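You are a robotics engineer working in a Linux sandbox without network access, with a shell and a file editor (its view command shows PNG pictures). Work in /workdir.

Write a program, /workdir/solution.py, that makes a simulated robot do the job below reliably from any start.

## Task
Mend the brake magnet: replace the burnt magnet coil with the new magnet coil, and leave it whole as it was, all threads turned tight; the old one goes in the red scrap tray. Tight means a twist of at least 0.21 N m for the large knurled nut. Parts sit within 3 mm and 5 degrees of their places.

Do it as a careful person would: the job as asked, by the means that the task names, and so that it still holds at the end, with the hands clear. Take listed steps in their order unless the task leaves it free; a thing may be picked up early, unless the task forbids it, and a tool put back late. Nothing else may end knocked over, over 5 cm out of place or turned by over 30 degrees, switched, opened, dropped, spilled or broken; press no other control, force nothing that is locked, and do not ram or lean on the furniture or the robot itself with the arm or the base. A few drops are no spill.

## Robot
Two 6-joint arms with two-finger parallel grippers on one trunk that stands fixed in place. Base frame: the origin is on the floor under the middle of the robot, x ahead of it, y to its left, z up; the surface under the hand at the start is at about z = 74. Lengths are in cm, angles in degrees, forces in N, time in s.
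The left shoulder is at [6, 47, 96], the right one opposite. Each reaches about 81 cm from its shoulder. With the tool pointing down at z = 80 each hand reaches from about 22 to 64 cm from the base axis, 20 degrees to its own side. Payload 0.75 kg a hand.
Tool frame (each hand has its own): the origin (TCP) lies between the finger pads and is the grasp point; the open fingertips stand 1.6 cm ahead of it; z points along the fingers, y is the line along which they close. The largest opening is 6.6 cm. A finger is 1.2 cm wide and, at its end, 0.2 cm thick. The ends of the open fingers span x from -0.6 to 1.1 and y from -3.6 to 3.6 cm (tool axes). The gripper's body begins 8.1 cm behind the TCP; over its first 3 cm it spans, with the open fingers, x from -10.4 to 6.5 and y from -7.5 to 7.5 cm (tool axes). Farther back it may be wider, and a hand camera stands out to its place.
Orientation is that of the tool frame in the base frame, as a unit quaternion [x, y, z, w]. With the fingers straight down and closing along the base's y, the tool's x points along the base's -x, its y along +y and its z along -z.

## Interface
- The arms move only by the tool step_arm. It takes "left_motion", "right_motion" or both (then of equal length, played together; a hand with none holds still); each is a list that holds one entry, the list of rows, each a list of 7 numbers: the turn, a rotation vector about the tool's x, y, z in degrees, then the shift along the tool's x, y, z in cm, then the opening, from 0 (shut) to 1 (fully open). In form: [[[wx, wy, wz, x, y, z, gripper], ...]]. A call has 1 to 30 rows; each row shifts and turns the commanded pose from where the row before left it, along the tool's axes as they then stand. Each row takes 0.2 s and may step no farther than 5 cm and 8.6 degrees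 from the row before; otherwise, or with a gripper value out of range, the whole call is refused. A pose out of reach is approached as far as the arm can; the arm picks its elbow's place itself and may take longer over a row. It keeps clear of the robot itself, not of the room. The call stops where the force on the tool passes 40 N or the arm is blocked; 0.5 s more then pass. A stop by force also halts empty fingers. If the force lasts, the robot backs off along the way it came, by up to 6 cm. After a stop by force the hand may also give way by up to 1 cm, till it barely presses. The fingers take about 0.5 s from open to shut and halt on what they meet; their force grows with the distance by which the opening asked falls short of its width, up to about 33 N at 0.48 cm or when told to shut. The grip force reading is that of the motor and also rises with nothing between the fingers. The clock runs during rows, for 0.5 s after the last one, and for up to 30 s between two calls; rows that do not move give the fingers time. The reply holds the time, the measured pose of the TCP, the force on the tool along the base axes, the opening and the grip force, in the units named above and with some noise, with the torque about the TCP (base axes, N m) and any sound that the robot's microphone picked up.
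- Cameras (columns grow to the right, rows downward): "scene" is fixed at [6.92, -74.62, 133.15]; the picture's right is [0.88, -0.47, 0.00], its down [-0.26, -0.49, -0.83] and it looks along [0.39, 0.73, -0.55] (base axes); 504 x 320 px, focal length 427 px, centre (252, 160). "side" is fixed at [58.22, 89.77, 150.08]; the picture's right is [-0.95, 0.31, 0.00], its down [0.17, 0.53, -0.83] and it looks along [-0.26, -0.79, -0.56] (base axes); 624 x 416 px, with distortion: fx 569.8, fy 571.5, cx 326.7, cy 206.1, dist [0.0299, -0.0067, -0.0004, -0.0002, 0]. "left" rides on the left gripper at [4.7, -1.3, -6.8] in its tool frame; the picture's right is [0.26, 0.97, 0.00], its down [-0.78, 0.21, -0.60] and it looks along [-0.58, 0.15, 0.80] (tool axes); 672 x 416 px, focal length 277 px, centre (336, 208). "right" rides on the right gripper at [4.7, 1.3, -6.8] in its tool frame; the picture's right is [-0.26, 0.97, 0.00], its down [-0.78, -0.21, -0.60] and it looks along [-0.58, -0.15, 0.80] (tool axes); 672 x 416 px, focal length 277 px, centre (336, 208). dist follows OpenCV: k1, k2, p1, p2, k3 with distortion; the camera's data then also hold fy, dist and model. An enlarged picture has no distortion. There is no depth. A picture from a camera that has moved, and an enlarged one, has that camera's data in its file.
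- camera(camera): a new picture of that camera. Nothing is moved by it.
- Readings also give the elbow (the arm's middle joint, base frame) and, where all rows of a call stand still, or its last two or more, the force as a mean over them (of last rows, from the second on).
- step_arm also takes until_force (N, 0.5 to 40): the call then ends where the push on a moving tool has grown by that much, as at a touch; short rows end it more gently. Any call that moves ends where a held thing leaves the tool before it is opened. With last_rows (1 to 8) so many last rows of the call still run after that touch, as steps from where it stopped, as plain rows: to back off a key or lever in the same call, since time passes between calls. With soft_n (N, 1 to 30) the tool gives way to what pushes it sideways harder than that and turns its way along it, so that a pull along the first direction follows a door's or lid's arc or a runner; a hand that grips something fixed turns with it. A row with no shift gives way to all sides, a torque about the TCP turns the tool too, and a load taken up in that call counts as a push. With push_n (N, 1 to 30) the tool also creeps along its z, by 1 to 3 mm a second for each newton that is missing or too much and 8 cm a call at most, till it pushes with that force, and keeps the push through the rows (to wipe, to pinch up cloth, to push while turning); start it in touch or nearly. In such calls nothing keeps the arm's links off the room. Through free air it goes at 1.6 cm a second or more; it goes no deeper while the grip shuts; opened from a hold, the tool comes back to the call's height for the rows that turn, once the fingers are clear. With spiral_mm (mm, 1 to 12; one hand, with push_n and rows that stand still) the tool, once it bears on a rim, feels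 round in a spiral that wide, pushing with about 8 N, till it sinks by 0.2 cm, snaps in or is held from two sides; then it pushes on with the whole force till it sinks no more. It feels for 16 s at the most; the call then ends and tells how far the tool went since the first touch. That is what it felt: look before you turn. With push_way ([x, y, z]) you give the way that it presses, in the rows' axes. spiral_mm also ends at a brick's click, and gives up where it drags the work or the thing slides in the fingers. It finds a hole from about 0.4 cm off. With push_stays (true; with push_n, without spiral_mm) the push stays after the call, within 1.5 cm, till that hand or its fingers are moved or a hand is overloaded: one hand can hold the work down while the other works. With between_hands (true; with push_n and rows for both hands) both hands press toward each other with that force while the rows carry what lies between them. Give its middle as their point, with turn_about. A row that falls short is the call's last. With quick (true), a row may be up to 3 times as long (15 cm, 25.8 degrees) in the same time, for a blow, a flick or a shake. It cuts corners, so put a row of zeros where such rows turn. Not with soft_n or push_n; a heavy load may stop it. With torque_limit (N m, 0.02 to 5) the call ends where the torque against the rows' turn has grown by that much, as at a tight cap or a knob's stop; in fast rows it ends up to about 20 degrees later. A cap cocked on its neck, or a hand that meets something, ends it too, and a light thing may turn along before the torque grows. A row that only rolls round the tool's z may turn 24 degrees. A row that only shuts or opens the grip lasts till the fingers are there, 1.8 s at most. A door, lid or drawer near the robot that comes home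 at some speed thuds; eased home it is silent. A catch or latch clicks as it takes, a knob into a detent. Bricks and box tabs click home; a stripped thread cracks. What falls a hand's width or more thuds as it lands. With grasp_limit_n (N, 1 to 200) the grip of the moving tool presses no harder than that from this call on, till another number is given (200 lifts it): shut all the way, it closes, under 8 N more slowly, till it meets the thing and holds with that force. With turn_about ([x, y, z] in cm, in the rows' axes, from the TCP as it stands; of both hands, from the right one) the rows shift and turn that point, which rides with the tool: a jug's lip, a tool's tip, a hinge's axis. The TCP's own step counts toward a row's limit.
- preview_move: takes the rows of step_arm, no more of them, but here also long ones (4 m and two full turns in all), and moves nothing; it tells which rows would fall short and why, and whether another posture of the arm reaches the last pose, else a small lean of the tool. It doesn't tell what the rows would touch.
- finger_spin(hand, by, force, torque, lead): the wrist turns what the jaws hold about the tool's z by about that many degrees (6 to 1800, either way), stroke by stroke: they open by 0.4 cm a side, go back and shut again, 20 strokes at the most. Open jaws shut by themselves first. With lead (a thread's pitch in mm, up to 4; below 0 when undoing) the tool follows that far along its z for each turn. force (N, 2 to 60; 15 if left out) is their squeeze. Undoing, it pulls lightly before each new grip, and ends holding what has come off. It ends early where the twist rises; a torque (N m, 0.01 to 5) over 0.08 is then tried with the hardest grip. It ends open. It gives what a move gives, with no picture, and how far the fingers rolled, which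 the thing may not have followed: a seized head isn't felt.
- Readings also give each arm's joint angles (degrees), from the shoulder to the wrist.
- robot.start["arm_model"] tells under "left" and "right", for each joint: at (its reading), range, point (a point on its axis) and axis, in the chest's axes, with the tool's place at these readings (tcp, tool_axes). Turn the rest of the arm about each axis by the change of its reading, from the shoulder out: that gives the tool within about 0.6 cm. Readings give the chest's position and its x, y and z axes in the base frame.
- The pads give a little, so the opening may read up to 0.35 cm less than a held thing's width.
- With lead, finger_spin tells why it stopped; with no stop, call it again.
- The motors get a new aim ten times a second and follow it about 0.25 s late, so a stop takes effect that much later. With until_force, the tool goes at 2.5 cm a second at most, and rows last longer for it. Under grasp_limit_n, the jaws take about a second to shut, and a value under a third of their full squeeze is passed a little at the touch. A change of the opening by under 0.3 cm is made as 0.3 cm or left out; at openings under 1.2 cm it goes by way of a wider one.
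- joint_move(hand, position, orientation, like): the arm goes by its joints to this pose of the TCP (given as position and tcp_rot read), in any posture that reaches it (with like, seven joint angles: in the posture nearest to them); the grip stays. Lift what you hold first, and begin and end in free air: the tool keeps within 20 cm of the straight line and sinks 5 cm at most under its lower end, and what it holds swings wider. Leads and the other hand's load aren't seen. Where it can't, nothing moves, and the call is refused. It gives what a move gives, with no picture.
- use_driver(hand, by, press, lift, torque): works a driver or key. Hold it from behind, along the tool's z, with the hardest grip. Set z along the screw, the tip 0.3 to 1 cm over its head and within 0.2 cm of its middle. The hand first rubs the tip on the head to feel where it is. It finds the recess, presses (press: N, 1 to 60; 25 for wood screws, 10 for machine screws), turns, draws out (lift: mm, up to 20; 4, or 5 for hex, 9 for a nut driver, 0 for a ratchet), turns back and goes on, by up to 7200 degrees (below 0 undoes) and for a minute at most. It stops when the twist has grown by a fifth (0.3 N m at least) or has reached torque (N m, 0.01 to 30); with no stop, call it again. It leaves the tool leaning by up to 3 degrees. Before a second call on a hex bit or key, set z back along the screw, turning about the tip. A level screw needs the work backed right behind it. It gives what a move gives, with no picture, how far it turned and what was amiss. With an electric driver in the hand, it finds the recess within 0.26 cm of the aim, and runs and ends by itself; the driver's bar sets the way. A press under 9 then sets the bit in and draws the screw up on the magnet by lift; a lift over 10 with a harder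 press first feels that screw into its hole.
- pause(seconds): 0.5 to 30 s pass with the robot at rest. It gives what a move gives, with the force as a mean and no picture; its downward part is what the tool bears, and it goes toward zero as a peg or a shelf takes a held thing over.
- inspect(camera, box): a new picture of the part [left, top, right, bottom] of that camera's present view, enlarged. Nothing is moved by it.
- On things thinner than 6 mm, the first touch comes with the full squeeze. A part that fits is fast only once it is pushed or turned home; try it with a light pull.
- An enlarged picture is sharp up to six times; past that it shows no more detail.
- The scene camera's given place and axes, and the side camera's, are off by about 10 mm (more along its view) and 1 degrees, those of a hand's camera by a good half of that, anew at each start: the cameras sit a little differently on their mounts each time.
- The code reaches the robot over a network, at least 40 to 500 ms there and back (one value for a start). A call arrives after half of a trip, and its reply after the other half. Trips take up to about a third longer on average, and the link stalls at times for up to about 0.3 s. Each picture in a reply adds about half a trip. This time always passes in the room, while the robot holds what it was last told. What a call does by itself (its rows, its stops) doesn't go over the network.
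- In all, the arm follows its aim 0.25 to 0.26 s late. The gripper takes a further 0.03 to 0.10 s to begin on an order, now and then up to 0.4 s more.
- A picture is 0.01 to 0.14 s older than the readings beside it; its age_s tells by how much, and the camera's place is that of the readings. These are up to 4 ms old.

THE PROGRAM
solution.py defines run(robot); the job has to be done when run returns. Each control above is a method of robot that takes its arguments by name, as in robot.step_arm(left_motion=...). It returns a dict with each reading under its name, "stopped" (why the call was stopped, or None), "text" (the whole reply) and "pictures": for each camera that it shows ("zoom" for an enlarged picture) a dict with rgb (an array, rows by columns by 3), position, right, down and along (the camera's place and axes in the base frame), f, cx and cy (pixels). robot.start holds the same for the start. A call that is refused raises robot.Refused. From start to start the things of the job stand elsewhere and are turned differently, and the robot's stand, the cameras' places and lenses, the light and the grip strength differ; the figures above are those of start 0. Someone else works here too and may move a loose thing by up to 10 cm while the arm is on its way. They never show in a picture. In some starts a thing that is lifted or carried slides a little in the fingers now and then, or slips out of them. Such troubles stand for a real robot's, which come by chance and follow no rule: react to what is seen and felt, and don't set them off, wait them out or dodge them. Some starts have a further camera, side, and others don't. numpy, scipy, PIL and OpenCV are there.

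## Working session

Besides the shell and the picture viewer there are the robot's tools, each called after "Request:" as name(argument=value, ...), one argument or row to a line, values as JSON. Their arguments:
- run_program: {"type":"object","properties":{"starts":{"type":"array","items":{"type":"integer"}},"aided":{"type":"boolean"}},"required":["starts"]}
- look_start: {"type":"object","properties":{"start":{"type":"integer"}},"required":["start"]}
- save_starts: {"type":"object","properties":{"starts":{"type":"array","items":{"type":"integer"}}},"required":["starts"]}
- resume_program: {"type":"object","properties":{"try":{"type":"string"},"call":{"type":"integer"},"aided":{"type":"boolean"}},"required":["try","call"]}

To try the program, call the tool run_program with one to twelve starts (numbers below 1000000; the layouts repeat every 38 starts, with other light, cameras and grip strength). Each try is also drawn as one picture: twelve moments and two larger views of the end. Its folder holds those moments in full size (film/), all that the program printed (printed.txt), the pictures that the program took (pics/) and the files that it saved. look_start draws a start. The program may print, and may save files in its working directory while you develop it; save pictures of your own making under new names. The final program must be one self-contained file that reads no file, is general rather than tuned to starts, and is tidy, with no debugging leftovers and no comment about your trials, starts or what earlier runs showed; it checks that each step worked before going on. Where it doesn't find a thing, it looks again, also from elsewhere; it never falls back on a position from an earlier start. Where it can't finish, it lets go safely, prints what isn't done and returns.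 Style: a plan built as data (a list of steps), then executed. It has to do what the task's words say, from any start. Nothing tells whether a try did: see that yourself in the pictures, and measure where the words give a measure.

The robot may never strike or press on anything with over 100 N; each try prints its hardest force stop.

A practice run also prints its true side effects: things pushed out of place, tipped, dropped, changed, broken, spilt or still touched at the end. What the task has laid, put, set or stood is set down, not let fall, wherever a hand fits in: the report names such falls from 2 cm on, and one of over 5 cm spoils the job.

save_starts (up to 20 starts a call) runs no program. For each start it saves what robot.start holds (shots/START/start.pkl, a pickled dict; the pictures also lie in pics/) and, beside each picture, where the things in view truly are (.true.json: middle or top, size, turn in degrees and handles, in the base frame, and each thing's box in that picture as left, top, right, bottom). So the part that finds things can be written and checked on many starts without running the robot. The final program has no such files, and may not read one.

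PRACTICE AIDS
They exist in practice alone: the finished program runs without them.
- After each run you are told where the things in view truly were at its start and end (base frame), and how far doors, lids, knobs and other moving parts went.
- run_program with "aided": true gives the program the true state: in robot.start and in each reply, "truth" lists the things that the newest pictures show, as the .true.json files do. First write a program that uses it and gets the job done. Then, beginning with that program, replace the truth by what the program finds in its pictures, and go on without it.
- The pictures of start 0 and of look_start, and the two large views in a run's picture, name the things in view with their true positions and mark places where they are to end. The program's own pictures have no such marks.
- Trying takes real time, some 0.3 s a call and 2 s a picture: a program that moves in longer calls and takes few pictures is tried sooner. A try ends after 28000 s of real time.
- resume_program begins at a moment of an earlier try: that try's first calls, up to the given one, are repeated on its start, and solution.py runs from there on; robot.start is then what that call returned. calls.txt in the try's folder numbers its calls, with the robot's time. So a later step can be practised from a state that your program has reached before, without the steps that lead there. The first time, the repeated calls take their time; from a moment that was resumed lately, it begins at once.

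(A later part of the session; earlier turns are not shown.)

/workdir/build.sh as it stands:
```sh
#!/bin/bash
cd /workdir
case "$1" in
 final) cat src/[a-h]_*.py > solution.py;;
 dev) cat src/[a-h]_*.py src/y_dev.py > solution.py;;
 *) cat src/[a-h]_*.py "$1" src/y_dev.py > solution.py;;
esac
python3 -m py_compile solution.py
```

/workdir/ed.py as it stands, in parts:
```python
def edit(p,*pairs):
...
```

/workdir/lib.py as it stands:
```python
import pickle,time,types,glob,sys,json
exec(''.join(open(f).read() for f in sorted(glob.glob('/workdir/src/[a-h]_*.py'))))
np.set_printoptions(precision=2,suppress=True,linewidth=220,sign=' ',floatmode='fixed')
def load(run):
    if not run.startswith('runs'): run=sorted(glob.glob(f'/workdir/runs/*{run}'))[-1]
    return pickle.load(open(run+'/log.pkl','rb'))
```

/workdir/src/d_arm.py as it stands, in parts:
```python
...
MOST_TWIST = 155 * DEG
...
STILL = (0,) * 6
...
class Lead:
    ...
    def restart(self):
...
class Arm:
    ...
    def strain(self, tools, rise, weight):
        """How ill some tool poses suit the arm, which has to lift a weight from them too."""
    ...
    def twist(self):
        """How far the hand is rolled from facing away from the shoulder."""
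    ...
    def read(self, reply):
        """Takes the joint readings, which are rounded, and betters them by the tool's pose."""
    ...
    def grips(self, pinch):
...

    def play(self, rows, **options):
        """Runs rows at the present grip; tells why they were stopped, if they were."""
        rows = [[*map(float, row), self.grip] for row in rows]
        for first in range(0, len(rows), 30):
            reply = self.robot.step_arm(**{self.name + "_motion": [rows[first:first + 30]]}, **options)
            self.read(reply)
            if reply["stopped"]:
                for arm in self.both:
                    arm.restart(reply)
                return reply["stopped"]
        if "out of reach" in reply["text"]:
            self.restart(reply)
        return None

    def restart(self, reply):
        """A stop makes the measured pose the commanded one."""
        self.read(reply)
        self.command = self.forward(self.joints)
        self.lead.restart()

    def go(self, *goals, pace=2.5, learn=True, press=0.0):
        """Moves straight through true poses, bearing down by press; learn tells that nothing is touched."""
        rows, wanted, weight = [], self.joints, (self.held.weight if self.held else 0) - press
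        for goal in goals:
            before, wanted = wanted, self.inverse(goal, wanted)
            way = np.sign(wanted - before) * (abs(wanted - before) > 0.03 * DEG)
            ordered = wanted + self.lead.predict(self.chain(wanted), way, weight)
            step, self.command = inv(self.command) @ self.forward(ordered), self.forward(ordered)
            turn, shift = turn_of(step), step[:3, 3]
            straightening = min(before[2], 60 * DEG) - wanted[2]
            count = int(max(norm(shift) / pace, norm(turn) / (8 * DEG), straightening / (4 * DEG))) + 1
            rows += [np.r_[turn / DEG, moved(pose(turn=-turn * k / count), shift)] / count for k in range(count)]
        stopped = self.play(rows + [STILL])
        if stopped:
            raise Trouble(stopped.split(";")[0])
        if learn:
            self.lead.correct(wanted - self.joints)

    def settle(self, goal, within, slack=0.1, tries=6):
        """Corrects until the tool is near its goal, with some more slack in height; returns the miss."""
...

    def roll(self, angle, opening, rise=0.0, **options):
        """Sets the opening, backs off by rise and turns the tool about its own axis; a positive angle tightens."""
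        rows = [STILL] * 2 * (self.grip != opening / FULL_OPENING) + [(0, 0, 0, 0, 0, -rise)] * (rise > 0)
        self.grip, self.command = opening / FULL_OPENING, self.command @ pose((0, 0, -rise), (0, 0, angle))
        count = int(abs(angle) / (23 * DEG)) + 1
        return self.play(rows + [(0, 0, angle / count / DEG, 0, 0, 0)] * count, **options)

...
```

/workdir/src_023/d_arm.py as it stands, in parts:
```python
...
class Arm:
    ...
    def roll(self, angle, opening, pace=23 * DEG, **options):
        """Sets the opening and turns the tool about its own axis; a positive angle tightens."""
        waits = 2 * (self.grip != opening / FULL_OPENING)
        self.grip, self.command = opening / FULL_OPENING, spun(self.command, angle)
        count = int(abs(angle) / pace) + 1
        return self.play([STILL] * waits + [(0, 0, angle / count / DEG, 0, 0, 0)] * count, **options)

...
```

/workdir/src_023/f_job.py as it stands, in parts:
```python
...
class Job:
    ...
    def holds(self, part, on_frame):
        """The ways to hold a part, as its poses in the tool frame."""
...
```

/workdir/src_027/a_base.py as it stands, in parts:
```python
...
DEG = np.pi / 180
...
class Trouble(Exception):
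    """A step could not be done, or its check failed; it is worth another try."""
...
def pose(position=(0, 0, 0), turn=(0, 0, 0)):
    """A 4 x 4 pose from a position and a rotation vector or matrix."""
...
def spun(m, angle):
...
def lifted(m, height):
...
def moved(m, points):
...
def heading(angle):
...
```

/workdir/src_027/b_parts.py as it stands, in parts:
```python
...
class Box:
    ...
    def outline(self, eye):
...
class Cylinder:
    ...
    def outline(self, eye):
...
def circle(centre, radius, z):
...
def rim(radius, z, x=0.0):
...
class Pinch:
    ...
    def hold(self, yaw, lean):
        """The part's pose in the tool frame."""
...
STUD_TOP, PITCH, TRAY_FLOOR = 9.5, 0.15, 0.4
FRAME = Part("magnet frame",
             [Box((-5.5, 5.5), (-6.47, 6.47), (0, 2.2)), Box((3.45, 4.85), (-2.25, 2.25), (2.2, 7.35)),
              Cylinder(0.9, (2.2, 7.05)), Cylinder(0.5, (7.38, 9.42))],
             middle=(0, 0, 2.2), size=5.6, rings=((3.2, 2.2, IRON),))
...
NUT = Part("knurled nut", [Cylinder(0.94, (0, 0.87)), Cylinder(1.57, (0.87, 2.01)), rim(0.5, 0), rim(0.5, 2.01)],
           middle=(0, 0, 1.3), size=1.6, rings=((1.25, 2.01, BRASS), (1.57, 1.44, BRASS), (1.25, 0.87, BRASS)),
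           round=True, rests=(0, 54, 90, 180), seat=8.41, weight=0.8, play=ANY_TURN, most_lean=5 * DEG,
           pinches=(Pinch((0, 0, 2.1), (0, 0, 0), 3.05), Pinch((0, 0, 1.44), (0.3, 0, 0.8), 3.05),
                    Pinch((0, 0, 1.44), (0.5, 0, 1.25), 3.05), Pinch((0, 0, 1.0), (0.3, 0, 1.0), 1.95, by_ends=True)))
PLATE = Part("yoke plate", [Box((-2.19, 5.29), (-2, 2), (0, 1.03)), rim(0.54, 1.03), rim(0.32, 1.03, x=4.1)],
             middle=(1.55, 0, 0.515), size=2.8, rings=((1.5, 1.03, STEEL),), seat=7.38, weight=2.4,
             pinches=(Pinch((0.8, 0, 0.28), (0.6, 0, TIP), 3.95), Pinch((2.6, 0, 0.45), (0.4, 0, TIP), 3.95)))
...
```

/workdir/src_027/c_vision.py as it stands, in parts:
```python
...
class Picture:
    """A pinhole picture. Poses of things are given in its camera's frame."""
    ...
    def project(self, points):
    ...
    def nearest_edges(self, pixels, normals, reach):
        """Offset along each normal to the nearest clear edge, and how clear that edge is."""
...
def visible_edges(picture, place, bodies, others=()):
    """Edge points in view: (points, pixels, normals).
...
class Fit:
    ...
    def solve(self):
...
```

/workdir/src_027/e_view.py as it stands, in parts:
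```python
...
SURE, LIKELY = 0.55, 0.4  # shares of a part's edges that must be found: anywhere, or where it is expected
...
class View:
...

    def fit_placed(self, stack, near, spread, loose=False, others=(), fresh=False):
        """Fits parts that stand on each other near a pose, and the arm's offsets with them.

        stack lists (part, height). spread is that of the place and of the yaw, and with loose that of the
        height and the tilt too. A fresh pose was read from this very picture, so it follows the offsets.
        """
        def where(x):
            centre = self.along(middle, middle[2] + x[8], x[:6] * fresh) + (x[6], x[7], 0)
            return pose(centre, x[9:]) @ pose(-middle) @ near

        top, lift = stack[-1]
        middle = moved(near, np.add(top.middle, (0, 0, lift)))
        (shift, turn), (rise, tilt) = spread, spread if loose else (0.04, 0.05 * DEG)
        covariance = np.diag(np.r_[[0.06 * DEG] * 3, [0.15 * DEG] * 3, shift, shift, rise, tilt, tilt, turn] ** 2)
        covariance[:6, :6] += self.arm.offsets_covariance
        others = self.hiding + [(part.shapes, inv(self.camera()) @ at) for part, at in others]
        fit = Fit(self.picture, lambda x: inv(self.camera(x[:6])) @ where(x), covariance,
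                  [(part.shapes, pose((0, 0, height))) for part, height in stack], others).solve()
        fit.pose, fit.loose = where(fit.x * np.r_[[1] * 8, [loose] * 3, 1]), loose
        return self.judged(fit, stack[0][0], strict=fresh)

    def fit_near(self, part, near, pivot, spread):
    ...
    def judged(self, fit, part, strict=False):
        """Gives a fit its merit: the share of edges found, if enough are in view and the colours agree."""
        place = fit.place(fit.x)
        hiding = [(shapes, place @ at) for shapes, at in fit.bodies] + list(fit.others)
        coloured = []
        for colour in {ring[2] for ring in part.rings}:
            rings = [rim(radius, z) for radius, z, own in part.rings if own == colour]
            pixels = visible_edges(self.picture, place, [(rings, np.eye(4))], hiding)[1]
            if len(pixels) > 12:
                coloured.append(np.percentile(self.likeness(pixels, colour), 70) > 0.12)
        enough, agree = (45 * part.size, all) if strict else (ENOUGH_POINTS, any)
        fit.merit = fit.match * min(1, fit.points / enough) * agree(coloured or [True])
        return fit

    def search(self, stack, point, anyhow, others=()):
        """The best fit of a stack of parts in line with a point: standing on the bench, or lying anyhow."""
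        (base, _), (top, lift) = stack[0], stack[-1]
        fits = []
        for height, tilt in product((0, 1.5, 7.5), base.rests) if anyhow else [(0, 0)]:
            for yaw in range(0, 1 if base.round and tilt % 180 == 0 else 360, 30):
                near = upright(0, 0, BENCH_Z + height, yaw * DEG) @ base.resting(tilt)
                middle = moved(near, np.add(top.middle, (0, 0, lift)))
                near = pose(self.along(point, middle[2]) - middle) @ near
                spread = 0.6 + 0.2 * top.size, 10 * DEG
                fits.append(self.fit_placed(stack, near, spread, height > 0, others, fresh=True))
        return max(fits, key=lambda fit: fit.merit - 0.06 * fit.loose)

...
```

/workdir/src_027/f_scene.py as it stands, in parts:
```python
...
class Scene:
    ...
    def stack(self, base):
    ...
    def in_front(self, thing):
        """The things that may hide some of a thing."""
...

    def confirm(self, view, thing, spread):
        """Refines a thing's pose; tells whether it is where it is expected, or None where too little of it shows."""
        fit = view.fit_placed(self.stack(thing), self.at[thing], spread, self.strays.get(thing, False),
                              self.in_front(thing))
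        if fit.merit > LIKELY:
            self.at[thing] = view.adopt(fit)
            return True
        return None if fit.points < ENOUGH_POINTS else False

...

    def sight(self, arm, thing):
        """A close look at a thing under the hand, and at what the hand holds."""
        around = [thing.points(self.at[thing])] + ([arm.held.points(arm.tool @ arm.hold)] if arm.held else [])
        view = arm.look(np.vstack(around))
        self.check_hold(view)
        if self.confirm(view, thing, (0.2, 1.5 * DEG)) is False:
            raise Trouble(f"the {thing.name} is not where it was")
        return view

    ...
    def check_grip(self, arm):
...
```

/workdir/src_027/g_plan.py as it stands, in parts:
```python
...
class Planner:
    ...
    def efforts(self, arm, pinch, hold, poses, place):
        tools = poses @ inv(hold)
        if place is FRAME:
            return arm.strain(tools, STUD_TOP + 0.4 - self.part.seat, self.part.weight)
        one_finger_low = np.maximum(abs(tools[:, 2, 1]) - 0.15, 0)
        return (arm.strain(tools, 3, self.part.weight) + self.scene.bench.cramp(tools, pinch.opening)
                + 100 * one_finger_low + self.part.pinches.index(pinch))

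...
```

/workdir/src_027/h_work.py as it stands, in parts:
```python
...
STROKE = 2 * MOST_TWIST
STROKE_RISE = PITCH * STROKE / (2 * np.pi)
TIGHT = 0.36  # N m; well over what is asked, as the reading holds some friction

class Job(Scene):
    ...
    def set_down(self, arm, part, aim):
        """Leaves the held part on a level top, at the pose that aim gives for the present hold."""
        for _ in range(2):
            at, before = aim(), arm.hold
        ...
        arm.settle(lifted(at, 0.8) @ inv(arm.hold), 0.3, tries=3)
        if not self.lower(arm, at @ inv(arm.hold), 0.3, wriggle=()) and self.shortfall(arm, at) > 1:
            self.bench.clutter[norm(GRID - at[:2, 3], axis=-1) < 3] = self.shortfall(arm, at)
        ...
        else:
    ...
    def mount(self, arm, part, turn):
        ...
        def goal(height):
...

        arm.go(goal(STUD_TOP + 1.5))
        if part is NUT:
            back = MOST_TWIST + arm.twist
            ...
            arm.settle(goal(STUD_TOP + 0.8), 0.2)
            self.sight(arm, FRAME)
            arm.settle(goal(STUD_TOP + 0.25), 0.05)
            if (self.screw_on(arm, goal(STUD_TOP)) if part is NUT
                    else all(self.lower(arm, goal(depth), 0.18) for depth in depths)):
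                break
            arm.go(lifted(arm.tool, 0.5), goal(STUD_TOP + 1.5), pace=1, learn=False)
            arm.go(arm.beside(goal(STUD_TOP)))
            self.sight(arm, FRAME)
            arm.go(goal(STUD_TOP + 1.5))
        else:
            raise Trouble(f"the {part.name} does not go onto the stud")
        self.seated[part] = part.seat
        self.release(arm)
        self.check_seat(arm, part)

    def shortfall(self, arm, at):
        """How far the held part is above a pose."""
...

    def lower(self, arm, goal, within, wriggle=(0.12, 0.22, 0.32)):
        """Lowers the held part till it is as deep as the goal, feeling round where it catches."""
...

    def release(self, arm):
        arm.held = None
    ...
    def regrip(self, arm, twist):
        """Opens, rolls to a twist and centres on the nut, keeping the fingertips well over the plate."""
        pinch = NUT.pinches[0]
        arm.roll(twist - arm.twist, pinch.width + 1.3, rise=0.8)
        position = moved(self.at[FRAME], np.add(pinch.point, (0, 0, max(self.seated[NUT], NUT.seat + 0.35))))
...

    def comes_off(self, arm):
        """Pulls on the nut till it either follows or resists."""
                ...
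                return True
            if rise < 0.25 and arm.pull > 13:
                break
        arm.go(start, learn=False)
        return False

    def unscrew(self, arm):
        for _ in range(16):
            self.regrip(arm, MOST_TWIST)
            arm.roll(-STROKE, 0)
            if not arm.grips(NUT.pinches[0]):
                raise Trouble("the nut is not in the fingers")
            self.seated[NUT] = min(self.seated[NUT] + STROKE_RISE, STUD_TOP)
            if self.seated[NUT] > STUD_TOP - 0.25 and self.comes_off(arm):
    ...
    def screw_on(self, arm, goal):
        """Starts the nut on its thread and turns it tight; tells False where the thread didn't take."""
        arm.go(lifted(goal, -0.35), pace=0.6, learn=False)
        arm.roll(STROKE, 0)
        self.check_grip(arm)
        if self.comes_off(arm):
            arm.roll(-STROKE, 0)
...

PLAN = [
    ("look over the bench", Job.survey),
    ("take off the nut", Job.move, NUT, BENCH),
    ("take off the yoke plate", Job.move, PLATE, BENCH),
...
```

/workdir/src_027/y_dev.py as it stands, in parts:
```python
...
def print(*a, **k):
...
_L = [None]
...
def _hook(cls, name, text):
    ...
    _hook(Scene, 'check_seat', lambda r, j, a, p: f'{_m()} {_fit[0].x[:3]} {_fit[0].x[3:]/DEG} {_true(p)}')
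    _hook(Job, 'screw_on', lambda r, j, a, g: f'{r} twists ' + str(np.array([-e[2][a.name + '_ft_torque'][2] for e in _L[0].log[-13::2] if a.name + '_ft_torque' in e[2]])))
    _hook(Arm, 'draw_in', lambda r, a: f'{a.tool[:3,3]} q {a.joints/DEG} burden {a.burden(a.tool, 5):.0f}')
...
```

```bash
cd /workdir && sleep 20; cat v/o1.txt; cat > t48.py <<'E'
from lib import *
import pickle
V=pickle.load(open('pl1.pkl','rb'))+pickle.load(open('pl2.pkl','rb'))
def pic(v):
    p=Picture(dict(rgb=v[4],f=v[5],cx=v[6][0]+.5,cy=v[6][1]+.5,position=(0,0,0),right=(1,0,0),down=(0,1,0),along=(0,0,1)));p.covered=v[7];return p
P=[pic(v) for v in V];T=[v[3] for v in V]
def shapes(a): return [Box((a[0],a[1]),(-2,2),(1.03-a[2],1.03)),rim(a[3],1.03),rim(a[4],1.03,x=a[5])]
a=np.array([-2.19,5.29,1.03,.56,.37,4.15])
def pts(a,T):
    return np.vstack([c for s in shapes(a) for c in s.outline(np.zeros(3))])
for it,reach in enumerate((9,8,6,5,4,3,3,3)):
    H=np.eye(6)*4.;g=np.zeros(6);keep=[];ms=[]
    for p,t in zip(P,T):
        X,px,n=visible_edges(p,t,[(shapes(a),np.eye(4))])
        # shape derivatives
        D=np.zeros((len(X),3,6))
        r1=np.hypot(X[:,0],X[:,1]);r2=np.hypot(X[:,0]-a[5],X[:,1]);h1=abs(r1-a[3])<1e-6;h2=abs(r2-a[4])<1e-6
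        D[abs(X[:,0]-a[0])<1e-9,0,0]=1;D[abs(X[:,0]-a[1])<1e-9,0,1]=1;D[abs(X[:,2]-(1.03-a[2]))<1e-9,2,2]=-1
        D[h1,:2,3]=X[h1,:2]/a[3];D[h2,:2,4]=(X[h2,:2]-(a[5],0))/a[4];D[h2,0,5]=1
        Ja=np.stack([((p.project(moved(t,X+1e-4*D[:,:,k]))-px)*n).sum(1)/1e-4 for k in range(6)],1)
        Jp=np.stack([((p.project(moved(t@pose(e[:3],e[3:]),X))-px)*n).sum(1)/1e-4 for e in 1e-4*np.eye(6)],1)
        o,c=p.nearest_edges(px,n,reach);w=c/(1+(o/(reach/2.5))**2)**2;ms.append(np.mean(c*(abs(o)<.9)))
        A=Jp.T@(w[:,None]*Jp)+np.diag([25]*3+[3000]*3);B=Jp.T@(w[:,None]*Ja);b=Jp.T@(w*o)
        H+=Ja.T@(w[:,None]*Ja)-B.T@np.linalg.solve(A,B);g+=Ja.T@(w*o)-B.T@np.linalg.solve(A,b);keep.append((A,B,b))
    da=np.linalg.solve(H,g);a=a+da
    for k,(A,B,b) in enumerate(keep): e=np.linalg.solve(A,b-B@da);T[k]=T[k]@pose(e[:3],e[3:])
    print(a.round(3),np.mean(ms).round(3))
ims=[]
for k in range(0,len(P),max(1,len(P)//6)):
    im=P[k].rgb.copy();_,px,_=visible_edges(P[k],T[k],[(shapes(a),np.eye(4))])
    for u in px: cv2.circle(im,tuple(np.round(u*8).astype(int).tolist()),6,(0,255,0),-1,cv2.LINE_AA,3)
    ims.append(im)
cv2.imwrite('v/a.png',np.vstack([np.hstack(ims[:3]),np.hstack(ims[3:6])])[...,::-1])
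E
python3 t48.py
```

```text
28
[-2.19  5.30  1.08  0.56  0.37  4.13] 0.745
[-2.20  5.31  1.09  0.57  0.38  4.11] 0.803
[-2.20  5.32  1.09  0.57  0.38  4.11] 0.817
[-2.20  5.32  1.08  0.57  0.38  4.11] 0.829
[-2.20  5.32  1.08  0.57  0.38  4.11] 0.831
[-2.20  5.32  1.08  0.57  0.38  4.11] 0.838
[-2.20  5.32  1.07  0.57  0.38  4.11] 0.842
[-2.20  5.32  1.07  0.56  0.38  4.11] 0.843
```

View /workdir/v/a.png

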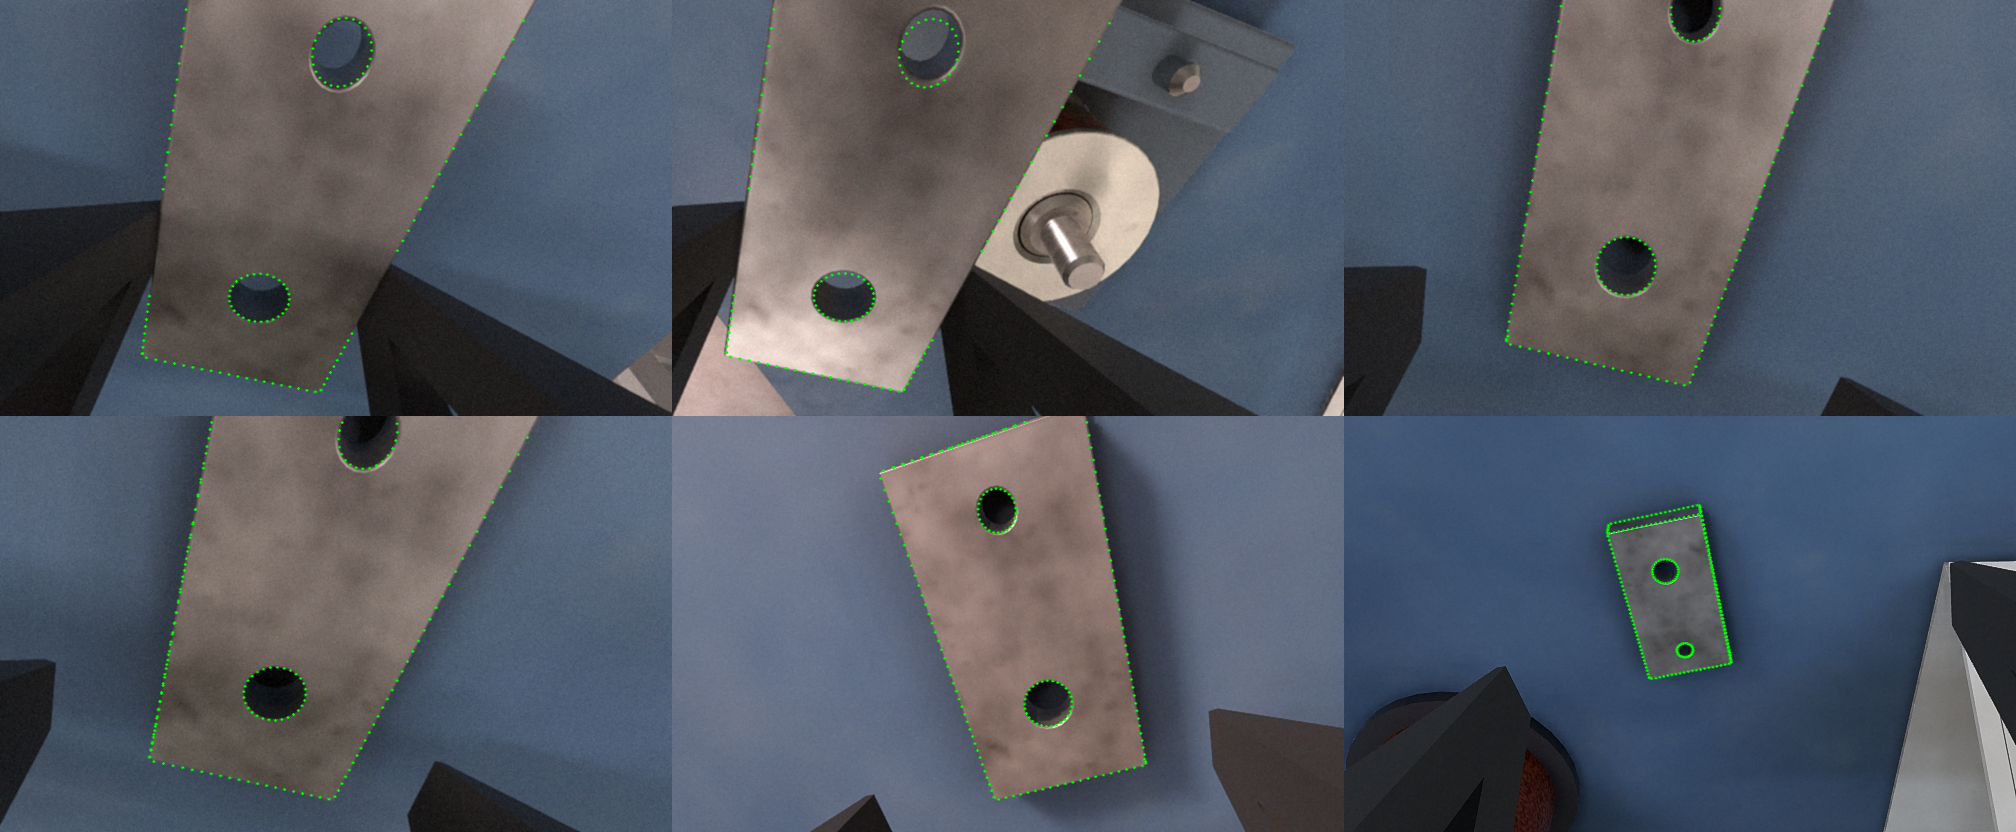

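```bash
cd /workdir && grep -h "torque grew" runs/027_start37/printed.txt | head -2; python3 - <<'E'
from ed import edit
edit('b_parts.py',
 ('[Box((-2.19, 5.29), (-2, 2), (0, 1.03)), rim(0.54, 1.03), rim(0.32, 1.03, x=4.1)]','[Box((-2.2, 5.31), (-2, 2), (0, 1.03)), rim(0.57, 1.03), rim(0.38, 1.03, x=4.11)]'))
edit('e_view.py',
 ('others=(), fresh=False):','others=(), tied=False):'),
 ('A fresh pose was read from this very picture, so it follows the offsets.','A tied pose was read from about here, so it follows the offsets.'),
 ('x[:6] * fresh)','x[:6] * tied)'),
 ('        return self.judged(fit, stack[0][0], strict=fresh)\n','        return fit\n'),
 ('''                fits.append(self.fit_placed(stack, near, spread, height > 0, others, fresh=True))
''','''                fit = self.fit_placed(stack, near, spread, height > 0, others, tied=True)
                fits.append(self.judged(fit, base, strict=True))
'''))
edit('f_scene.py',
 ('def confirm(self, view, thing, spread):','def confirm(self, view, thing, spread, tied=False):'),
 ('''                              self.in_front(thing))
        if fit.merit > LIKELY:''','''                              self.in_front(thing), tied)
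        if view.judged(fit, thing).merit > LIKELY:'''),
 ('''    def sight(self, arm, thing):
        """A close look at a thing under the hand, and at what the hand holds."""''','''    def sight(self, arm, thing, again=False):
        """A close look at a thing under the hand, and at what the hand holds; looking again only refines."""'''),
 ('''        if self.confirm(view, thing, (0.2, 1.5 * DEG)) is False:''','''        if self.confirm(view, thing, (0.15, DEG) if again else (0.2, 1.5 * DEG), tied=again) is False:'''))
edit('g_plan.py',
 ('''            return arm.strain(tools, STUD_TOP + 0.4 - self.part.seat, self.part.weight)
''','''            blocks_view = self.part is PLATE and hold[0, 0] > 0
            return arm.strain(tools, STUD_TOP + 0.4 - self.part.seat, self.part.weight) + 5 * blocks_view
'''))
edit('d_arm.py',
 (('    def play(self, rows, **options):','    def restart(self, reply):'),'''    def play(self, rows, **options):
        """Runs rows at the present grip; tells whether a torque limit ended them. Any other stop is a trouble."""
        rows = [[*map(float, row), self.grip] for row in rows]
        for first in range(0, len(rows), 30):
            reply = self.robot.step_arm(**{self.name + "_motion": [rows[first:first + 30]]}, **options)
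            self.read(reply)
            if reply["stopped"]:
                for arm in self.both:
                    arm.restart(reply)
                if "torque grew" in reply["stopped"]:
                    return True
                raise Trouble(reply["stopped"].split(";")[0])
        if "out of reach" in reply["text"]:
            self.restart(reply)
        return False

'''),
 ('''        stopped = self.play(rows + [STILL])
        if stopped:
            raise Trouble(stopped.split(";")[0])
''','''        self.play(rows + [STILL])
'''),
 ('def roll(self, angle, opening, rise=0.0, **options):','def roll(self, angle, opening, rise=0.0, pace=23 * DEG, **options):'),
 ('count = int(abs(angle) / (23 * DEG)) + 1','count = int(abs(angle) / pace) + 1'))
E
cat ed.py; grep -h "stopped in" runs/0[12]*/printed.txt | sed 's/.*hand): //' | cut -c1-40 | sed 's/[0-9]\+/N/g' | sort | uniq -c
```

```text
   [246 step_arm t=526.1] stopped in row 7 (right hand): the torque grew by the amount asked; the commanded pose is  []
   [355 step_arm t=761.9] stopped in row 6 (right hand): the torque grew by the amount asked; the commanded pose is  []
def edit(p,*pairs):
    p='/workdir/src/'+p;s=open(p).read()
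    for a,b in pairs:
        if isinstance(a,tuple): i=s.index(a[0]);a=s[i:s.index(a[1],i)]
        assert s.count(a)==1,(a,s.count(a))
        s=s.replace(a,b)
    open(p,'w').write(s)
      4 it sank and bears again, or is held from
      3 the force on the tool changed by as much
     89 the force on the tool passed its limit a
      5 the held thing left the tool
     22 the held thing left the tool; the comman
     24 the torque grew by the amount asked; the
```

```bash
cd /workdir && python3 - <<'E'
from ed import edit
edit('h_work.py',
 ('TIGHT = 0.36  # N m; well over what is asked, as the reading holds some friction','TIGHT = 0.3  # N m; well over what is asked, as the reading holds some friction'),
 ('''        if not self.lower(arm, at @ inv(arm.hold), 0.3, wriggle=()) and''','''        if not self.lower(arm, at @ inv(arm.hold), wriggle=()) and'''),
 (('''        arm.go(goal(STUD_TOP + 1.5))
        if part is NUT:''','''            arm.go(lifted(arm.tool, 0.5), goal(STUD_TOP + 1.5)'''),'''        self.sight(arm, FRAME)
        arm.go(goal(STUD_TOP + 1.5))
        if part is NUT:
            back = MOST_TWIST + arm.twist
            arm.roll(-back, 0)
            turn += back
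        depths = np.linspace(STUD_TOP - 0.7, part.seat, 2 if part is PLATE else 5)
        for _ in range(4):
            arm.settle(goal(STUD_TOP + 0.9), 0.2)
            self.sight(arm, FRAME, again=True)
            arm.settle(goal(STUD_TOP + 0.35), 0.05)
            if (self.screw_on(arm, goal(STUD_TOP)) if part is NUT
                    else all(self.lower(arm, goal(depth)) for depth in depths)):
                break
'''),
 (('    def lower(self, arm, goal, within','    def release(self, arm):'),'''    def lower(self, arm, goal, wriggle=(0.12, 0.24, 0.36)):
        """Lowers the held part till it is as deep as the goal, feeling round in circles where it catches."""
        def short():
            return self.shortfall(arm, goal @ arm.hold)

        arm.go(lifted(goal, -0.2), pace=0.6, learn=False)
        if short() > 0.3:
            arm.go(lifted(goal, -0.45), learn=False)
        for radius in wriggle:
            if short() > 0.35:
                caught = short()
                at = lifted(goal, caught) @ arm.hold
                arm.go(*(pose((*radius * heading(angle), 0)) @ spun(at, 10 * DEG * radius * np.sin(1.5 * angle))
                         @ inv(arm.hold) for angle in np.arange(16) * np.pi / 4), learn=False, press=6)
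                if short() < caught - 0.15:
                    arm.go(lifted(goal, -0.3), learn=False)
        self.check_grip(arm)
        return short() < 0.4

'''),
 ('rise=0.8)','rise=1.8)'),
 ('''            if rise < 0.25 and arm.pull > 13:
                break
        arm.go(start, learn=False)
''','''            if rise < 0.25 and arm.pull > 13:
                break
'''),
 ('''            self.regrip(arm, MOST_TWIST)
            arm.roll(-STROKE, 0)
            if not arm.grips(NUT.pinches[0]):
                raise Trouble("the nut is not in the fingers")
''','''            self.regrip(arm, MOST_TWIST)
            self.turn_nut(arm, -STROKE)
'''),
 ('''    def comes_off(self, arm):''','''    def turn_nut(self, arm, angle, **options):
        """Turns the nut between the fingers; tells whether a torque limit ended that."""
        resisted = arm.roll(angle, 0, **options)
        if not arm.grips(NUT.pinches[0]):
            raise Trouble("the nut is not in the fingers")
        return resisted

    def comes_off(self, arm):'''),
 (('''        arm.roll(STROKE, 0)
        self.check_grip(arm)
        if self.comes_off''','\n\nPLAN = ['),'''        self.turn_nut(arm, STROKE)
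        if self.comes_off(arm):
            arm.roll(-STROKE, 0)
            return False
        arm.held, self.seated[NUT] = None, STUD_TOP - 0.15
        for _ in range(16):
            self.seated[NUT] = max(self.seated[NUT] - STROKE_RISE, NUT.seat)
            pace = 11 * DEG if self.seated[NUT] < NUT.seat + 0.25 else 23 * DEG
            try:
                self.regrip(arm, -MOST_TWIST)
                if self.turn_nut(arm, STROKE, pace=pace, torque_limit=0.15) and self.bears_twist(arm):
                    return True
            except Trouble as trouble:
                print(f"Trying again: {trouble}")
                self.release(arm)
                self.sight(arm, FRAME)
        raise Trouble("the nut does not get tight")

    def bears_twist(self, arm):
        """Turns the nut on in small steps from a fresh grip; tells whether it then holds against the twist."""
        self.regrip(arm, 0)
        for _ in range(6):
            self.turn_nut(arm, 4 * DEG)
            arm.play([STILL] * 4)
            if arm.torque > TIGHT:
                return True
        return False
'''))
edit('y_dev.py',
 ("_hook(Job, 'screw_on', lambda r, j, a, g: f'{r} twists ' + str(np.array([-e[2][a.name + '_ft_torque'][2] for e in _L[0].log[-13::2] if a.name + '_ft_torque' in e[2]])))",
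  "_hook(Job, 'bears_twist', lambda r, j, a: f'{r} seated {j.seated[NUT]:.2f} w {a.opening} twists ' + str(np.array([e[2][a.name + '_ft_torque'][2] for e in _L[0].log[-12:] if a.name + '_ft_torque' in e[2]])))"))
E
sed -n '/def mount/,/def shortfall/p' src/h_work.py
```

```text
    def mount(self, arm, part, turn):
        """Lines the held part up over the stud and brings it home."""
        def goal(height):
            off_axis = norm(moved(arm.hold, part.middle)[:2]) if part is NUT else 0
            if np.pi - tilt_of(arm.hold) > part.most_lean or off_axis > 0.45:
                raise Trouble(f"the {part.name} sits askew in the fingers")
            return lifted(spun(self.at[FRAME], turn), height) @ inv(arm.hold)

        self.sight(arm, FRAME)
        arm.go(goal(STUD_TOP + 1.5))
        if part is NUT:
            back = MOST_TWIST + arm.twist
            arm.roll(-back, 0)
            turn += back
        depths = np.linspace(STUD_TOP - 0.7, part.seat, 2 if part is PLATE else 5)
        for _ in range(4):
            arm.settle(goal(STUD_TOP + 0.9), 0.2)
            self.sight(arm, FRAME, again=True)
            arm.settle(goal(STUD_TOP + 0.35), 0.05)
            if (self.screw_on(arm, goal(STUD_TOP)) if part is NUT
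                    else all(self.lower(arm, goal(depth)) for depth in depths)):
                break
            arm.go(lifted(arm.tool, 0.5), goal(STUD_TOP + 1.5), pace=1, learn=False)
            arm.go(arm.beside(goal(STUD_TOP)))
            self.sight(arm, FRAME)
            arm.go(goal(STUD_TOP + 1.5))
        else:
            raise Trouble(f"the {part.name} does not go onto the stud")
        self.seated[part] = part.seat
        self.release(arm)
        self.check_seat(arm, part)

    def shortfall(self, arm, at):
```

```bash
cd /workdir && python3 - <<'E'
from ed import edit
edit('h_work.py',
 ('TIGHT = 0.3  # N m; well over what is asked, as the reading holds some friction','TIGHT, AMPLE = 0.28, 0.36  # N m; over what is asked, as the reading holds some friction'),
 ('pace = 11 * DEG if','pace = 12 * DEG if'),
 (('''        self.regrip(arm, 0)
        for _ in range(6):''','\n\nPLAN = ['),'''        self.regrip(arm, 0)
        most = 0
        for _ in range(6):
            self.turn_nut(arm, 4 * DEG)
            arm.play([STILL] * 4)
            most = max(most, arm.torque)
            if most > AMPLE:
                break
        return most > TIGHT
'''))
E
./build.sh dev && python3 smoke.py 027_start11 70 | tail -5 | cut -c1-200
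```

```text
43@130 comes_off False z 85.36
Trying again: the nut is not in the fingers
end/diverged at 49
                                                                                                                                                                                                        
Trying again: the nut is not in the fingers
```

Request:
run_program(
  starts=[35,37,11,24],
  aided=true,
)

```text
start 35: the program ran to its end; ended at 467 s after 234 calls; force stops 0; side effects: none; picture: runs/029_start35/film.png
truly, at the start (base frame, cm): brake magnet frame middle [47.1, -4.1, 78.7], turned -128.0 degrees; new magnet coil middle [53.6, -32.0, 76.5], turned -70.0 degrees; yoke plate middle [48.3, -5.1, 81.8], turned -128.0 degrees; large knurled nut middle [47.1, -4.1, 83.4], turned -128.0 degrees; burnt magnet coil middle [47.1, -4.1, 78.7], turned -128.0 degrees; scrap top [49.5, 17.0, 74.4], turned -90.0 degrees; red scrap tray middle [49.5, 17.0, 75.5], turned -90.0 degrees; leaflet middle [70.3, -20.3, 87.3], turned -94.0 degrees
truly, at the end (base frame, cm): brake magnet frame middle [47.1, -4.1, 78.7], turned -128.0 degrees; new magnet coil middle [47.0, -4.2, 78.7], turned -69.0 degrees; yoke plate middle [48.2, -5.1, 81.8], turned -128.0 degrees; large knurled nut middle [47.1, -4.1, 83.4], turned 144.0 degrees; burnt magnet coil middle [49.8, 16.7, 76.9], turned -23.0 degrees; scrap top [49.5, 17.0, 74.4], turned -90.0 degrees; red scrap tray middle [49.5, 17.0, 75.5], turned -90.0 degrees
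 yoke plate
170@331 next_leg ===== knurled nut > magnet frame right pinch 0 lean -0 turn 0 efforts 0.1 15.4 tilt 0 
172@336 confirm knurled nut r True m0.84/0.84/106 [ 39.63 -17.83  75.3 ] y44.7 t0 T[39.0, -18.3, 75.0] 16.0 0
174@338 confirm knurled nut r True m0.60/0.60/105 [ 39.57 -17.92  75.3 ] y44.7 t0 T[39.0, -18.3, 75.0] 16.0 0
180@348 check_hold [ 0.06  0.02  2.24] lean 1.0 rel [-5.93 -0.12 11.02] tilt 4.3 yaw 90.1 T[42.3, -0.4, 86.1] 22.0 3
180@348 confirm magnet frame r True m0.67/0.67/637 [47.39 -3.84 74.  ] y-38.7 t0 T[47.1, -4.1, 78.7] -128.0 0
181@348 check_hold [ 0.08  0.02  2.23] lean 0.7 rel [-5.94 -0.05 11.14] tilt 4.1 yaw 90.2 T[42.3, -0.4, 86.1] 22.0 3
181@348 confirm magnet frame r True m0.64/0.64/638 [47.42 -3.81 74.  ] y-38.7 t0 T[47.1, -4.1, 78.7] -128.0 0
185@358 check_hold [ 0.14  0.03  2.21] lean -1.6 rel [ 0.11 -0.05 10.31] tilt 4.7 yaw -120.2 T[46.9, -4.3, 85.1] 171.0 3
185@358 confirm magnet frame r True m0.79/0.79/328 [47.38 -3.8  74.  ] y-38.6 t0 T[47.1, -4.1, 78.7] -128.0 0
189@363 settle 0.05 miss [-0.05 -0.07  0.09]
192@369 comes_off False z 85.49
214@429 settle 0.15 miss [ 0.03 -0.15 -0.11]
   [218 step_arm t=444.5] stopped in row 5 (right hand): the torque grew by the amount asked; the commanded pose is  []
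230@460 bears_twist True seated 8.45 w 3.0 twists [ 0.01 -0.03  0.06  0.1   0.29  0.24  0.33  0.32  0.44  0.33  0.54  0.49]
233@463 confirm magnet frame r True m0.60/0.60/662 [47.35 -4.   74.  ] y-38.6 t0 T[47.1, -4.1, 78.7] -128.0 0
233@463 check_seat m0.80/0.80/106 [-0.02  0.    0.12] [ 0.66  0.08 -0.  ] T[47.1, -4.1, 83.4] 144.0 0
Done: screw the nut on tight
Done: take the hands clear
                                                                                                                                                                                                                                                                                                                                                                                                                                                                                                                                                                                                                        
   [218 step_arm t=444.5] stopped in row 5 (right hand): the torque grew by the amount asked; the commanded pose is  []
230@460 bears_twist True seated 8.45 w 3.0 twists [ 0.01 -0.03  0.06  0.1   0.29  0.24  0.33  0.32  0.44  0.33  0.54  0.49]

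start 37: the program ran to its end; ended at 490 s after 228 calls; force stops 0; side effects: none; picture: runs/029_start37/film.png
truly, at the start (base frame, cm): brake magnet frame middle [46.4, -4.2, 78.7], turned -133.0 degrees; new magnet coil middle [42.1, -18.9, 76.5], turned 102.0 degrees; yoke plate middle [47.5, -5.3, 81.8], turned -133.0 degrees; large knurled nut middle [46.4, -4.2, 83.4], turned -133.0 degrees; burnt magnet coil middle [46.4, -4.2, 78.7], turned -133.0 degrees; scrap top [49.5, 17.0, 74.4], turned -90.0 degrees; red scrap tray middle [49.5, 17.0, 75.5], turned -90.0 degrees
truly, at the end (base frame, cm): brake magnet frame middle [46.4, -4.2, 78.7], turned -133.0 degrees; new magnet coil middle [46.4, -4.2, 78.7], turned 8.0 degrees; yoke plate middle [47.4, -5.2, 81.8], turned -133.0 degrees; large knurled nut middle [46.4, -4.2, 83.4], turned -131.0 degrees; burnt magnet coil middle [49.8, 16.9, 76.9], turned -24.0 degrees; scrap top [49.5, 17.0, 74.4], turned -90.0 degrees; red scrap tray middle [49.5, 17.0, 75.5], turned -90.0 degrees
plate
166@355 next_leg ===== knurled nut > magnet frame right pinch 0 lean -0 turn -15 efforts 0.2 3.9 tilt 0 
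168@360 confirm knurled nut r True m0.77/0.77/101 [ 47.44 -31.37  75.3 ] y45.0 t0 T[47.9, -31.0, 75.0] 79.0 0
170@362 confirm knurled nut r True m0.63/0.63/106 [ 47.45 -31.4   75.3 ] y45.0 t0 T[47.9, -31.0, 75.0] 79.0 0
176@374 check_hold [-0.01 -0.    2.05] lean 0.8 rel [-6.13  0.05 11.61] tilt 1.9 yaw 90.1 T[41.8, 0.0, 86.6] 96.0 1
176@374 confirm magnet frame r True m0.63/0.63/627 [45.89 -4.47 74.  ] y-42.5 t0 T[46.4, -4.2, 78.7] -132.0 0
177@374 check_hold [ 0.02  0.    2.04] lean 0.3 rel [-6.2   0.06 11.72] tilt 1.7 yaw 90.2 T[41.8, 0.0, 86.6] 96.0 1
177@374 confirm magnet frame r True m0.67/0.67/628 [45.94 -4.38 74.  ] y-42.6 t0 T[46.4, -4.2, 78.7] -132.0 0
181@383 check_hold [ 0.01  0.    2.07] lean 0.0 rel [-0.07 -0.01 10.12] tilt 0.2 yaw -115.5 T[46.2, -4.2, 85.0] -109.0 0
181@383 confirm magnet frame r True m0.56/0.56/340 [46.02 -4.33 74.  ] y-43.0 t0 T[46.4, -4.2, 78.7] -132.0 0
187@391 settle 0.05 miss [ 0.01 -0.11 -0.29]
190@398 comes_off False z 85.44
   [211 step_arm t=465.7] stopped in row 7 (right hand): the torque grew by the amount asked; the commanded pose is  []
224@482 bears_twist True seated 8.45 w 3.08 twists [ 0.    0.01  0.03 -0.01 -0.02  0.03  0.27  0.2   0.34  0.29  0.53  0.42]
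227@486 confirm magnet frame r True m0.60/0.60/635 [45.93 -4.46 74.  ] y-42.7 t0 T[46.4, -4.2, 78.7] -133.0 0
227@486 check_seat m0.87/0.87/106 [-0.    0.02  0.13] [ 0.72  0.1  -0.  ] T[46.4, -4.2, 83.4] -131.0 0
Done: screw the nut on tight
Done: take the hands clear
                                                                                                                                                                                                                                                                                                                                                                                                                                                                                                                                                                                                                        
Trying again: the burnt coil is not where it was
   [211 step_arm t=465.7] stopped in row 7 (right hand): the torque grew by the amount asked; the commanded pose is  []
224@482 bears_twist True seated 8.45 w 3.08 twists [ 0.    0.01  0.03 -0.01 -0.02  0.03  0.27  0.2   0.34  0.29  0.53  0.42]

start 11: the program ran to its end; ended at 504 s after 250 calls; force stops 0; side effects: none; picture: runs/029_start11/film.png
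truly, at the start (base frame, cm): brake magnet frame middle [46.3, 4.2, 78.7], turned -39.0 degrees; new magnet coil middle [52.3, -13.1, 76.5], turned -135.0 degrees; yoke plate middle [47.3, 5.4, 81.8], turned -39.0 degrees; large knurled nut middle [46.3, 4.2, 83.4], turned -39.0 degrees; burnt magnet coil middle [46.3, 4.2, 78.7], turned -39.0 degrees; scrap top [49.5, 27.0, 74.4], turned -90.0 degrees; red scrap tray middle [49.5, 27.0, 75.5], turned -90.0 degrees
truly, at the end (base frame, cm): brake magnet frame middle [46.3, 4.2, 78.7], turned -39.0 degrees; new magnet coil middle [46.3, 4.2, 78.7], turned -144.0 degrees; yoke plate middle [47.2, 5.4, 81.8], turned -39.0 degrees; large knurled nut middle [46.3, 4.2, 83.4], turned -130.0 degrees; burnt magnet coil middle [49.8, 27.0, 76.9], turned 7.0 degrees; scrap top [49.5, 27.0, 74.4], turned -90.0 degrees; red scrap tray middle [49.5, 27.0, 75.5], turned -90.0 degrees
e m0.77/0.77/94 [ 37.69  43.24  75.3 ] y-0.0 t0 T[38.0, 44.7, 75.0] 154.0 0
191@376 confirm knurled nut l True m0.58/0.58/105 [ 37.71  43.28  75.3 ] y-0.0 t0 T[38.0, 44.7, 75.0] 154.0 0
196@386 check_hold [-0.1   0.03  2.26] lean 0.9 rel [-5.62  1.34 11.15] tilt 1.7 yaw -104.7 T[42.1, 0.7, 86.5] 99.0 1
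196@386 confirm magnet frame l True m0.66/0.66/541 [ 44.41   2.72  74.  ] y50.2 t0 T[46.3, 4.2, 78.7] -39.0 0
197@386 check_hold [-0.07  0.03  2.22] lean 0.6 rel [-5.24  1.01 11.55] tilt 1.4 yaw -104.2 T[42.1, 0.7, 86.5] 99.0 1
197@386 confirm magnet frame l True m0.59/0.59/540 [ 44.4    2.74  74.  ] y50.1 t0 T[46.3, 4.2, 78.7] -39.0 0
201@397 check_hold [-0.07  0.02  2.19] lean 0.8 rel [  0.09   0.    10.33] tilt 0.3 yaw 55.5 T[46.2, 4.4, 85.1] -102.0 2
201@397 confirm magnet frame l True m0.55/0.55/312 [ 44.39   2.68  74.  ] y49.8 t0 T[46.3, 4.2, 78.7] -39.0 0
207@404 settle 0.05 miss [-0.04  0.08 -0.34]
210@410 comes_off False z 85.41
   [232 step_arm t=479.6] stopped in row 7 (left hand): the torque grew by the amount asked; the commanded pose is n []
246@496 bears_twist True seated 8.45 w 3.0 twists [ 0.04  0.02  0.04  0.01  0.23  0.18  0.3   0.25  0.37  0.3   0.43  0.37]
249@500 confirm magnet frame l True m0.55/0.55/513 [ 44.42   2.62  74.  ] y50.2 t0 T[46.3, 4.2, 78.7] -39.0 0
249@500 check_seat m0.65/0.65/105 [ 0.05 -0.02  0.18] [-0.12  0.44 -0.  ] T[46.3, 4.2, 83.4] -130.0 0
Done: screw the nut on tight
Done: take the hands clear
                                                                                                                                                                                                                                                                                                                                                                                                                                                                                                                                                                                                                        
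   [182 step_arm t=350.0] stopped in row 5 (left hand): the held thing left the tool; the commanded pose is now the  []
Trying again: stopped in row 5 (left hand): the held thing left the tool
   [232 step_arm t=479.6] stopped in row 7 (left hand): the torque grew by the amount asked; the commanded pose is n []
246@496 bears_twist True seated 8.45 w 3.0 twists [ 0.04  0.02  0.04  0.01  0.23  0.18  0.3   0.25  0.37  0.3   0.43  0.37]

start 24: the program ran to its end; ended at 1292 s after 628 calls; force stops 3, the hardest at 40 N; side effects: none; picture: runs/029_start24/film.png
truly, at the start (base frame, cm): brake magnet frame middle [42.8, 3.1, 78.7], turned -84.0 degrees; new magnet coil middle [55.1, -10.9, 76.5], turned -132.0 degrees; yoke plate middle [44.3, 3.3, 81.8], turned -84.0 degrees; large knurled nut middle [42.8, 3.1, 83.4], turned -84.0 degrees; burnt magnet coil middle [42.8, 3.1, 78.7], turned -84.0 degrees; scrap top [49.5, 27.0, 74.4], turned -90.0 degrees; red scrap tray middle [49.5, 27.0, 75.5], turned -90.0 degrees
truly, at the end (base frame, cm): brake magnet frame middle [42.8, 3.1, 78.7], turned -84.0 degrees; new magnet coil middle [42.8, 3.2, 78.7], turned 47.0 degrees; yoke plate middle [44.3, 3.2, 81.8], turned -84.0 degrees; large knurled nut middle [38.5, 44.6, 75.0], turned -165.0 degrees; burnt magnet coil middle [50.3, 27.6, 76.9], turned -95.0 degrees; scrap top [50.0, 27.6, 74.4], turned -90.0 degrees; red scrap tray middle [50.0, 27.6, 75.5], turned -90.0 degrees
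-154.0 180
599@1240 confirm knurled nut l True m0.56/0.56/106 [ 37.99  43.57  75.3 ] y-1.2 t0 T[38.4, 44.4, 75.0] -154.0 180
606@1249 settle 0.1 miss [ 0.12 -0.01  0.24]
610@1258 check_hold [-0.08 -0.01  2.27] lean -1.0 rel [-4.9  -2.88 10.77] tilt 1.8 yaw -59.4 T[38.2, -0.2, 85.4] 161.0 179
610@1258 confirm magnet frame l True m0.52/0.52/507 [ 41.05   2.64  74.  ] y7.9 t0 T[42.8, 3.1, 78.7] -84.0 0
611@1258 check_hold [-0.05 -0.01  2.23] lean -1.6 rel [-4.83 -2.82 10.82] tilt 2.5 yaw -59.3 T[38.1, -0.2, 85.4] 161.0 179
611@1258 confirm magnet frame l True m0.45/0.45/508 [ 41.07   2.62  74.  ] y8.0 t0 T[42.8, 3.1, 78.7] -84.0 0
619@1272 settle 0.2 miss [ 0.17  0.21 -0.11]
620@1272 check_hold [-0.02 -0.06  2.23] lean -2.4 rel [  0.25   0.15  10.3 ] tilt 2.5 yaw 95.2 T[42.5, 3.6, 84.9] -44.0 174
620@1272 confirm magnet frame l False m0.31/0.31/367 [ 41.07   2.62  74.  ] y8.0 t0 T[42.8, 3.1, 78.7] -84.0 0
Trying again: the magnet frame is not where it was
Stopped: the knurled nut did not get to its place. Not done: screw the nut on tight; take the hands clear
622@1279 check_hold [ 0.08 -0.1   2.16] lean -3.7 rel [  3.    41.41   3.48] tilt 1.0 yaw -22.7 T[38.7, 44.7, 78.3] -164.0 177
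624@1283 lower True to 0.00 rel [  2.92  41.37   0.24] tilt 0.4 yaw -23.4
627@1288 confirm knurled nut l True m0.66/0.66/105 [ 38.18  43.68  75.3 ] y-15.4 t0 T[38.5, 44.6, 75.0] -165.0 180
                                                                                                                                                                                                                                                                                                                                                                                                                                                                                                                                                                                                                        
Trying again: the magnet frame is not where it was
   [567 step_arm t=1171.6] stopped in row 1 (left hand): the force on the tool passed its limit at 40 N (the readings []
Trying again: stopped in row 1 (left hand): the force on the tool passed its limit at 40 N (the readings are from after the stop)
Trying again: the magnet frame is not where it was
Trying again: the magnet frame is not where it was
Stopped: the knurled nut did not get to its place. Not done: screw the nut on tight; take the hands clear
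```

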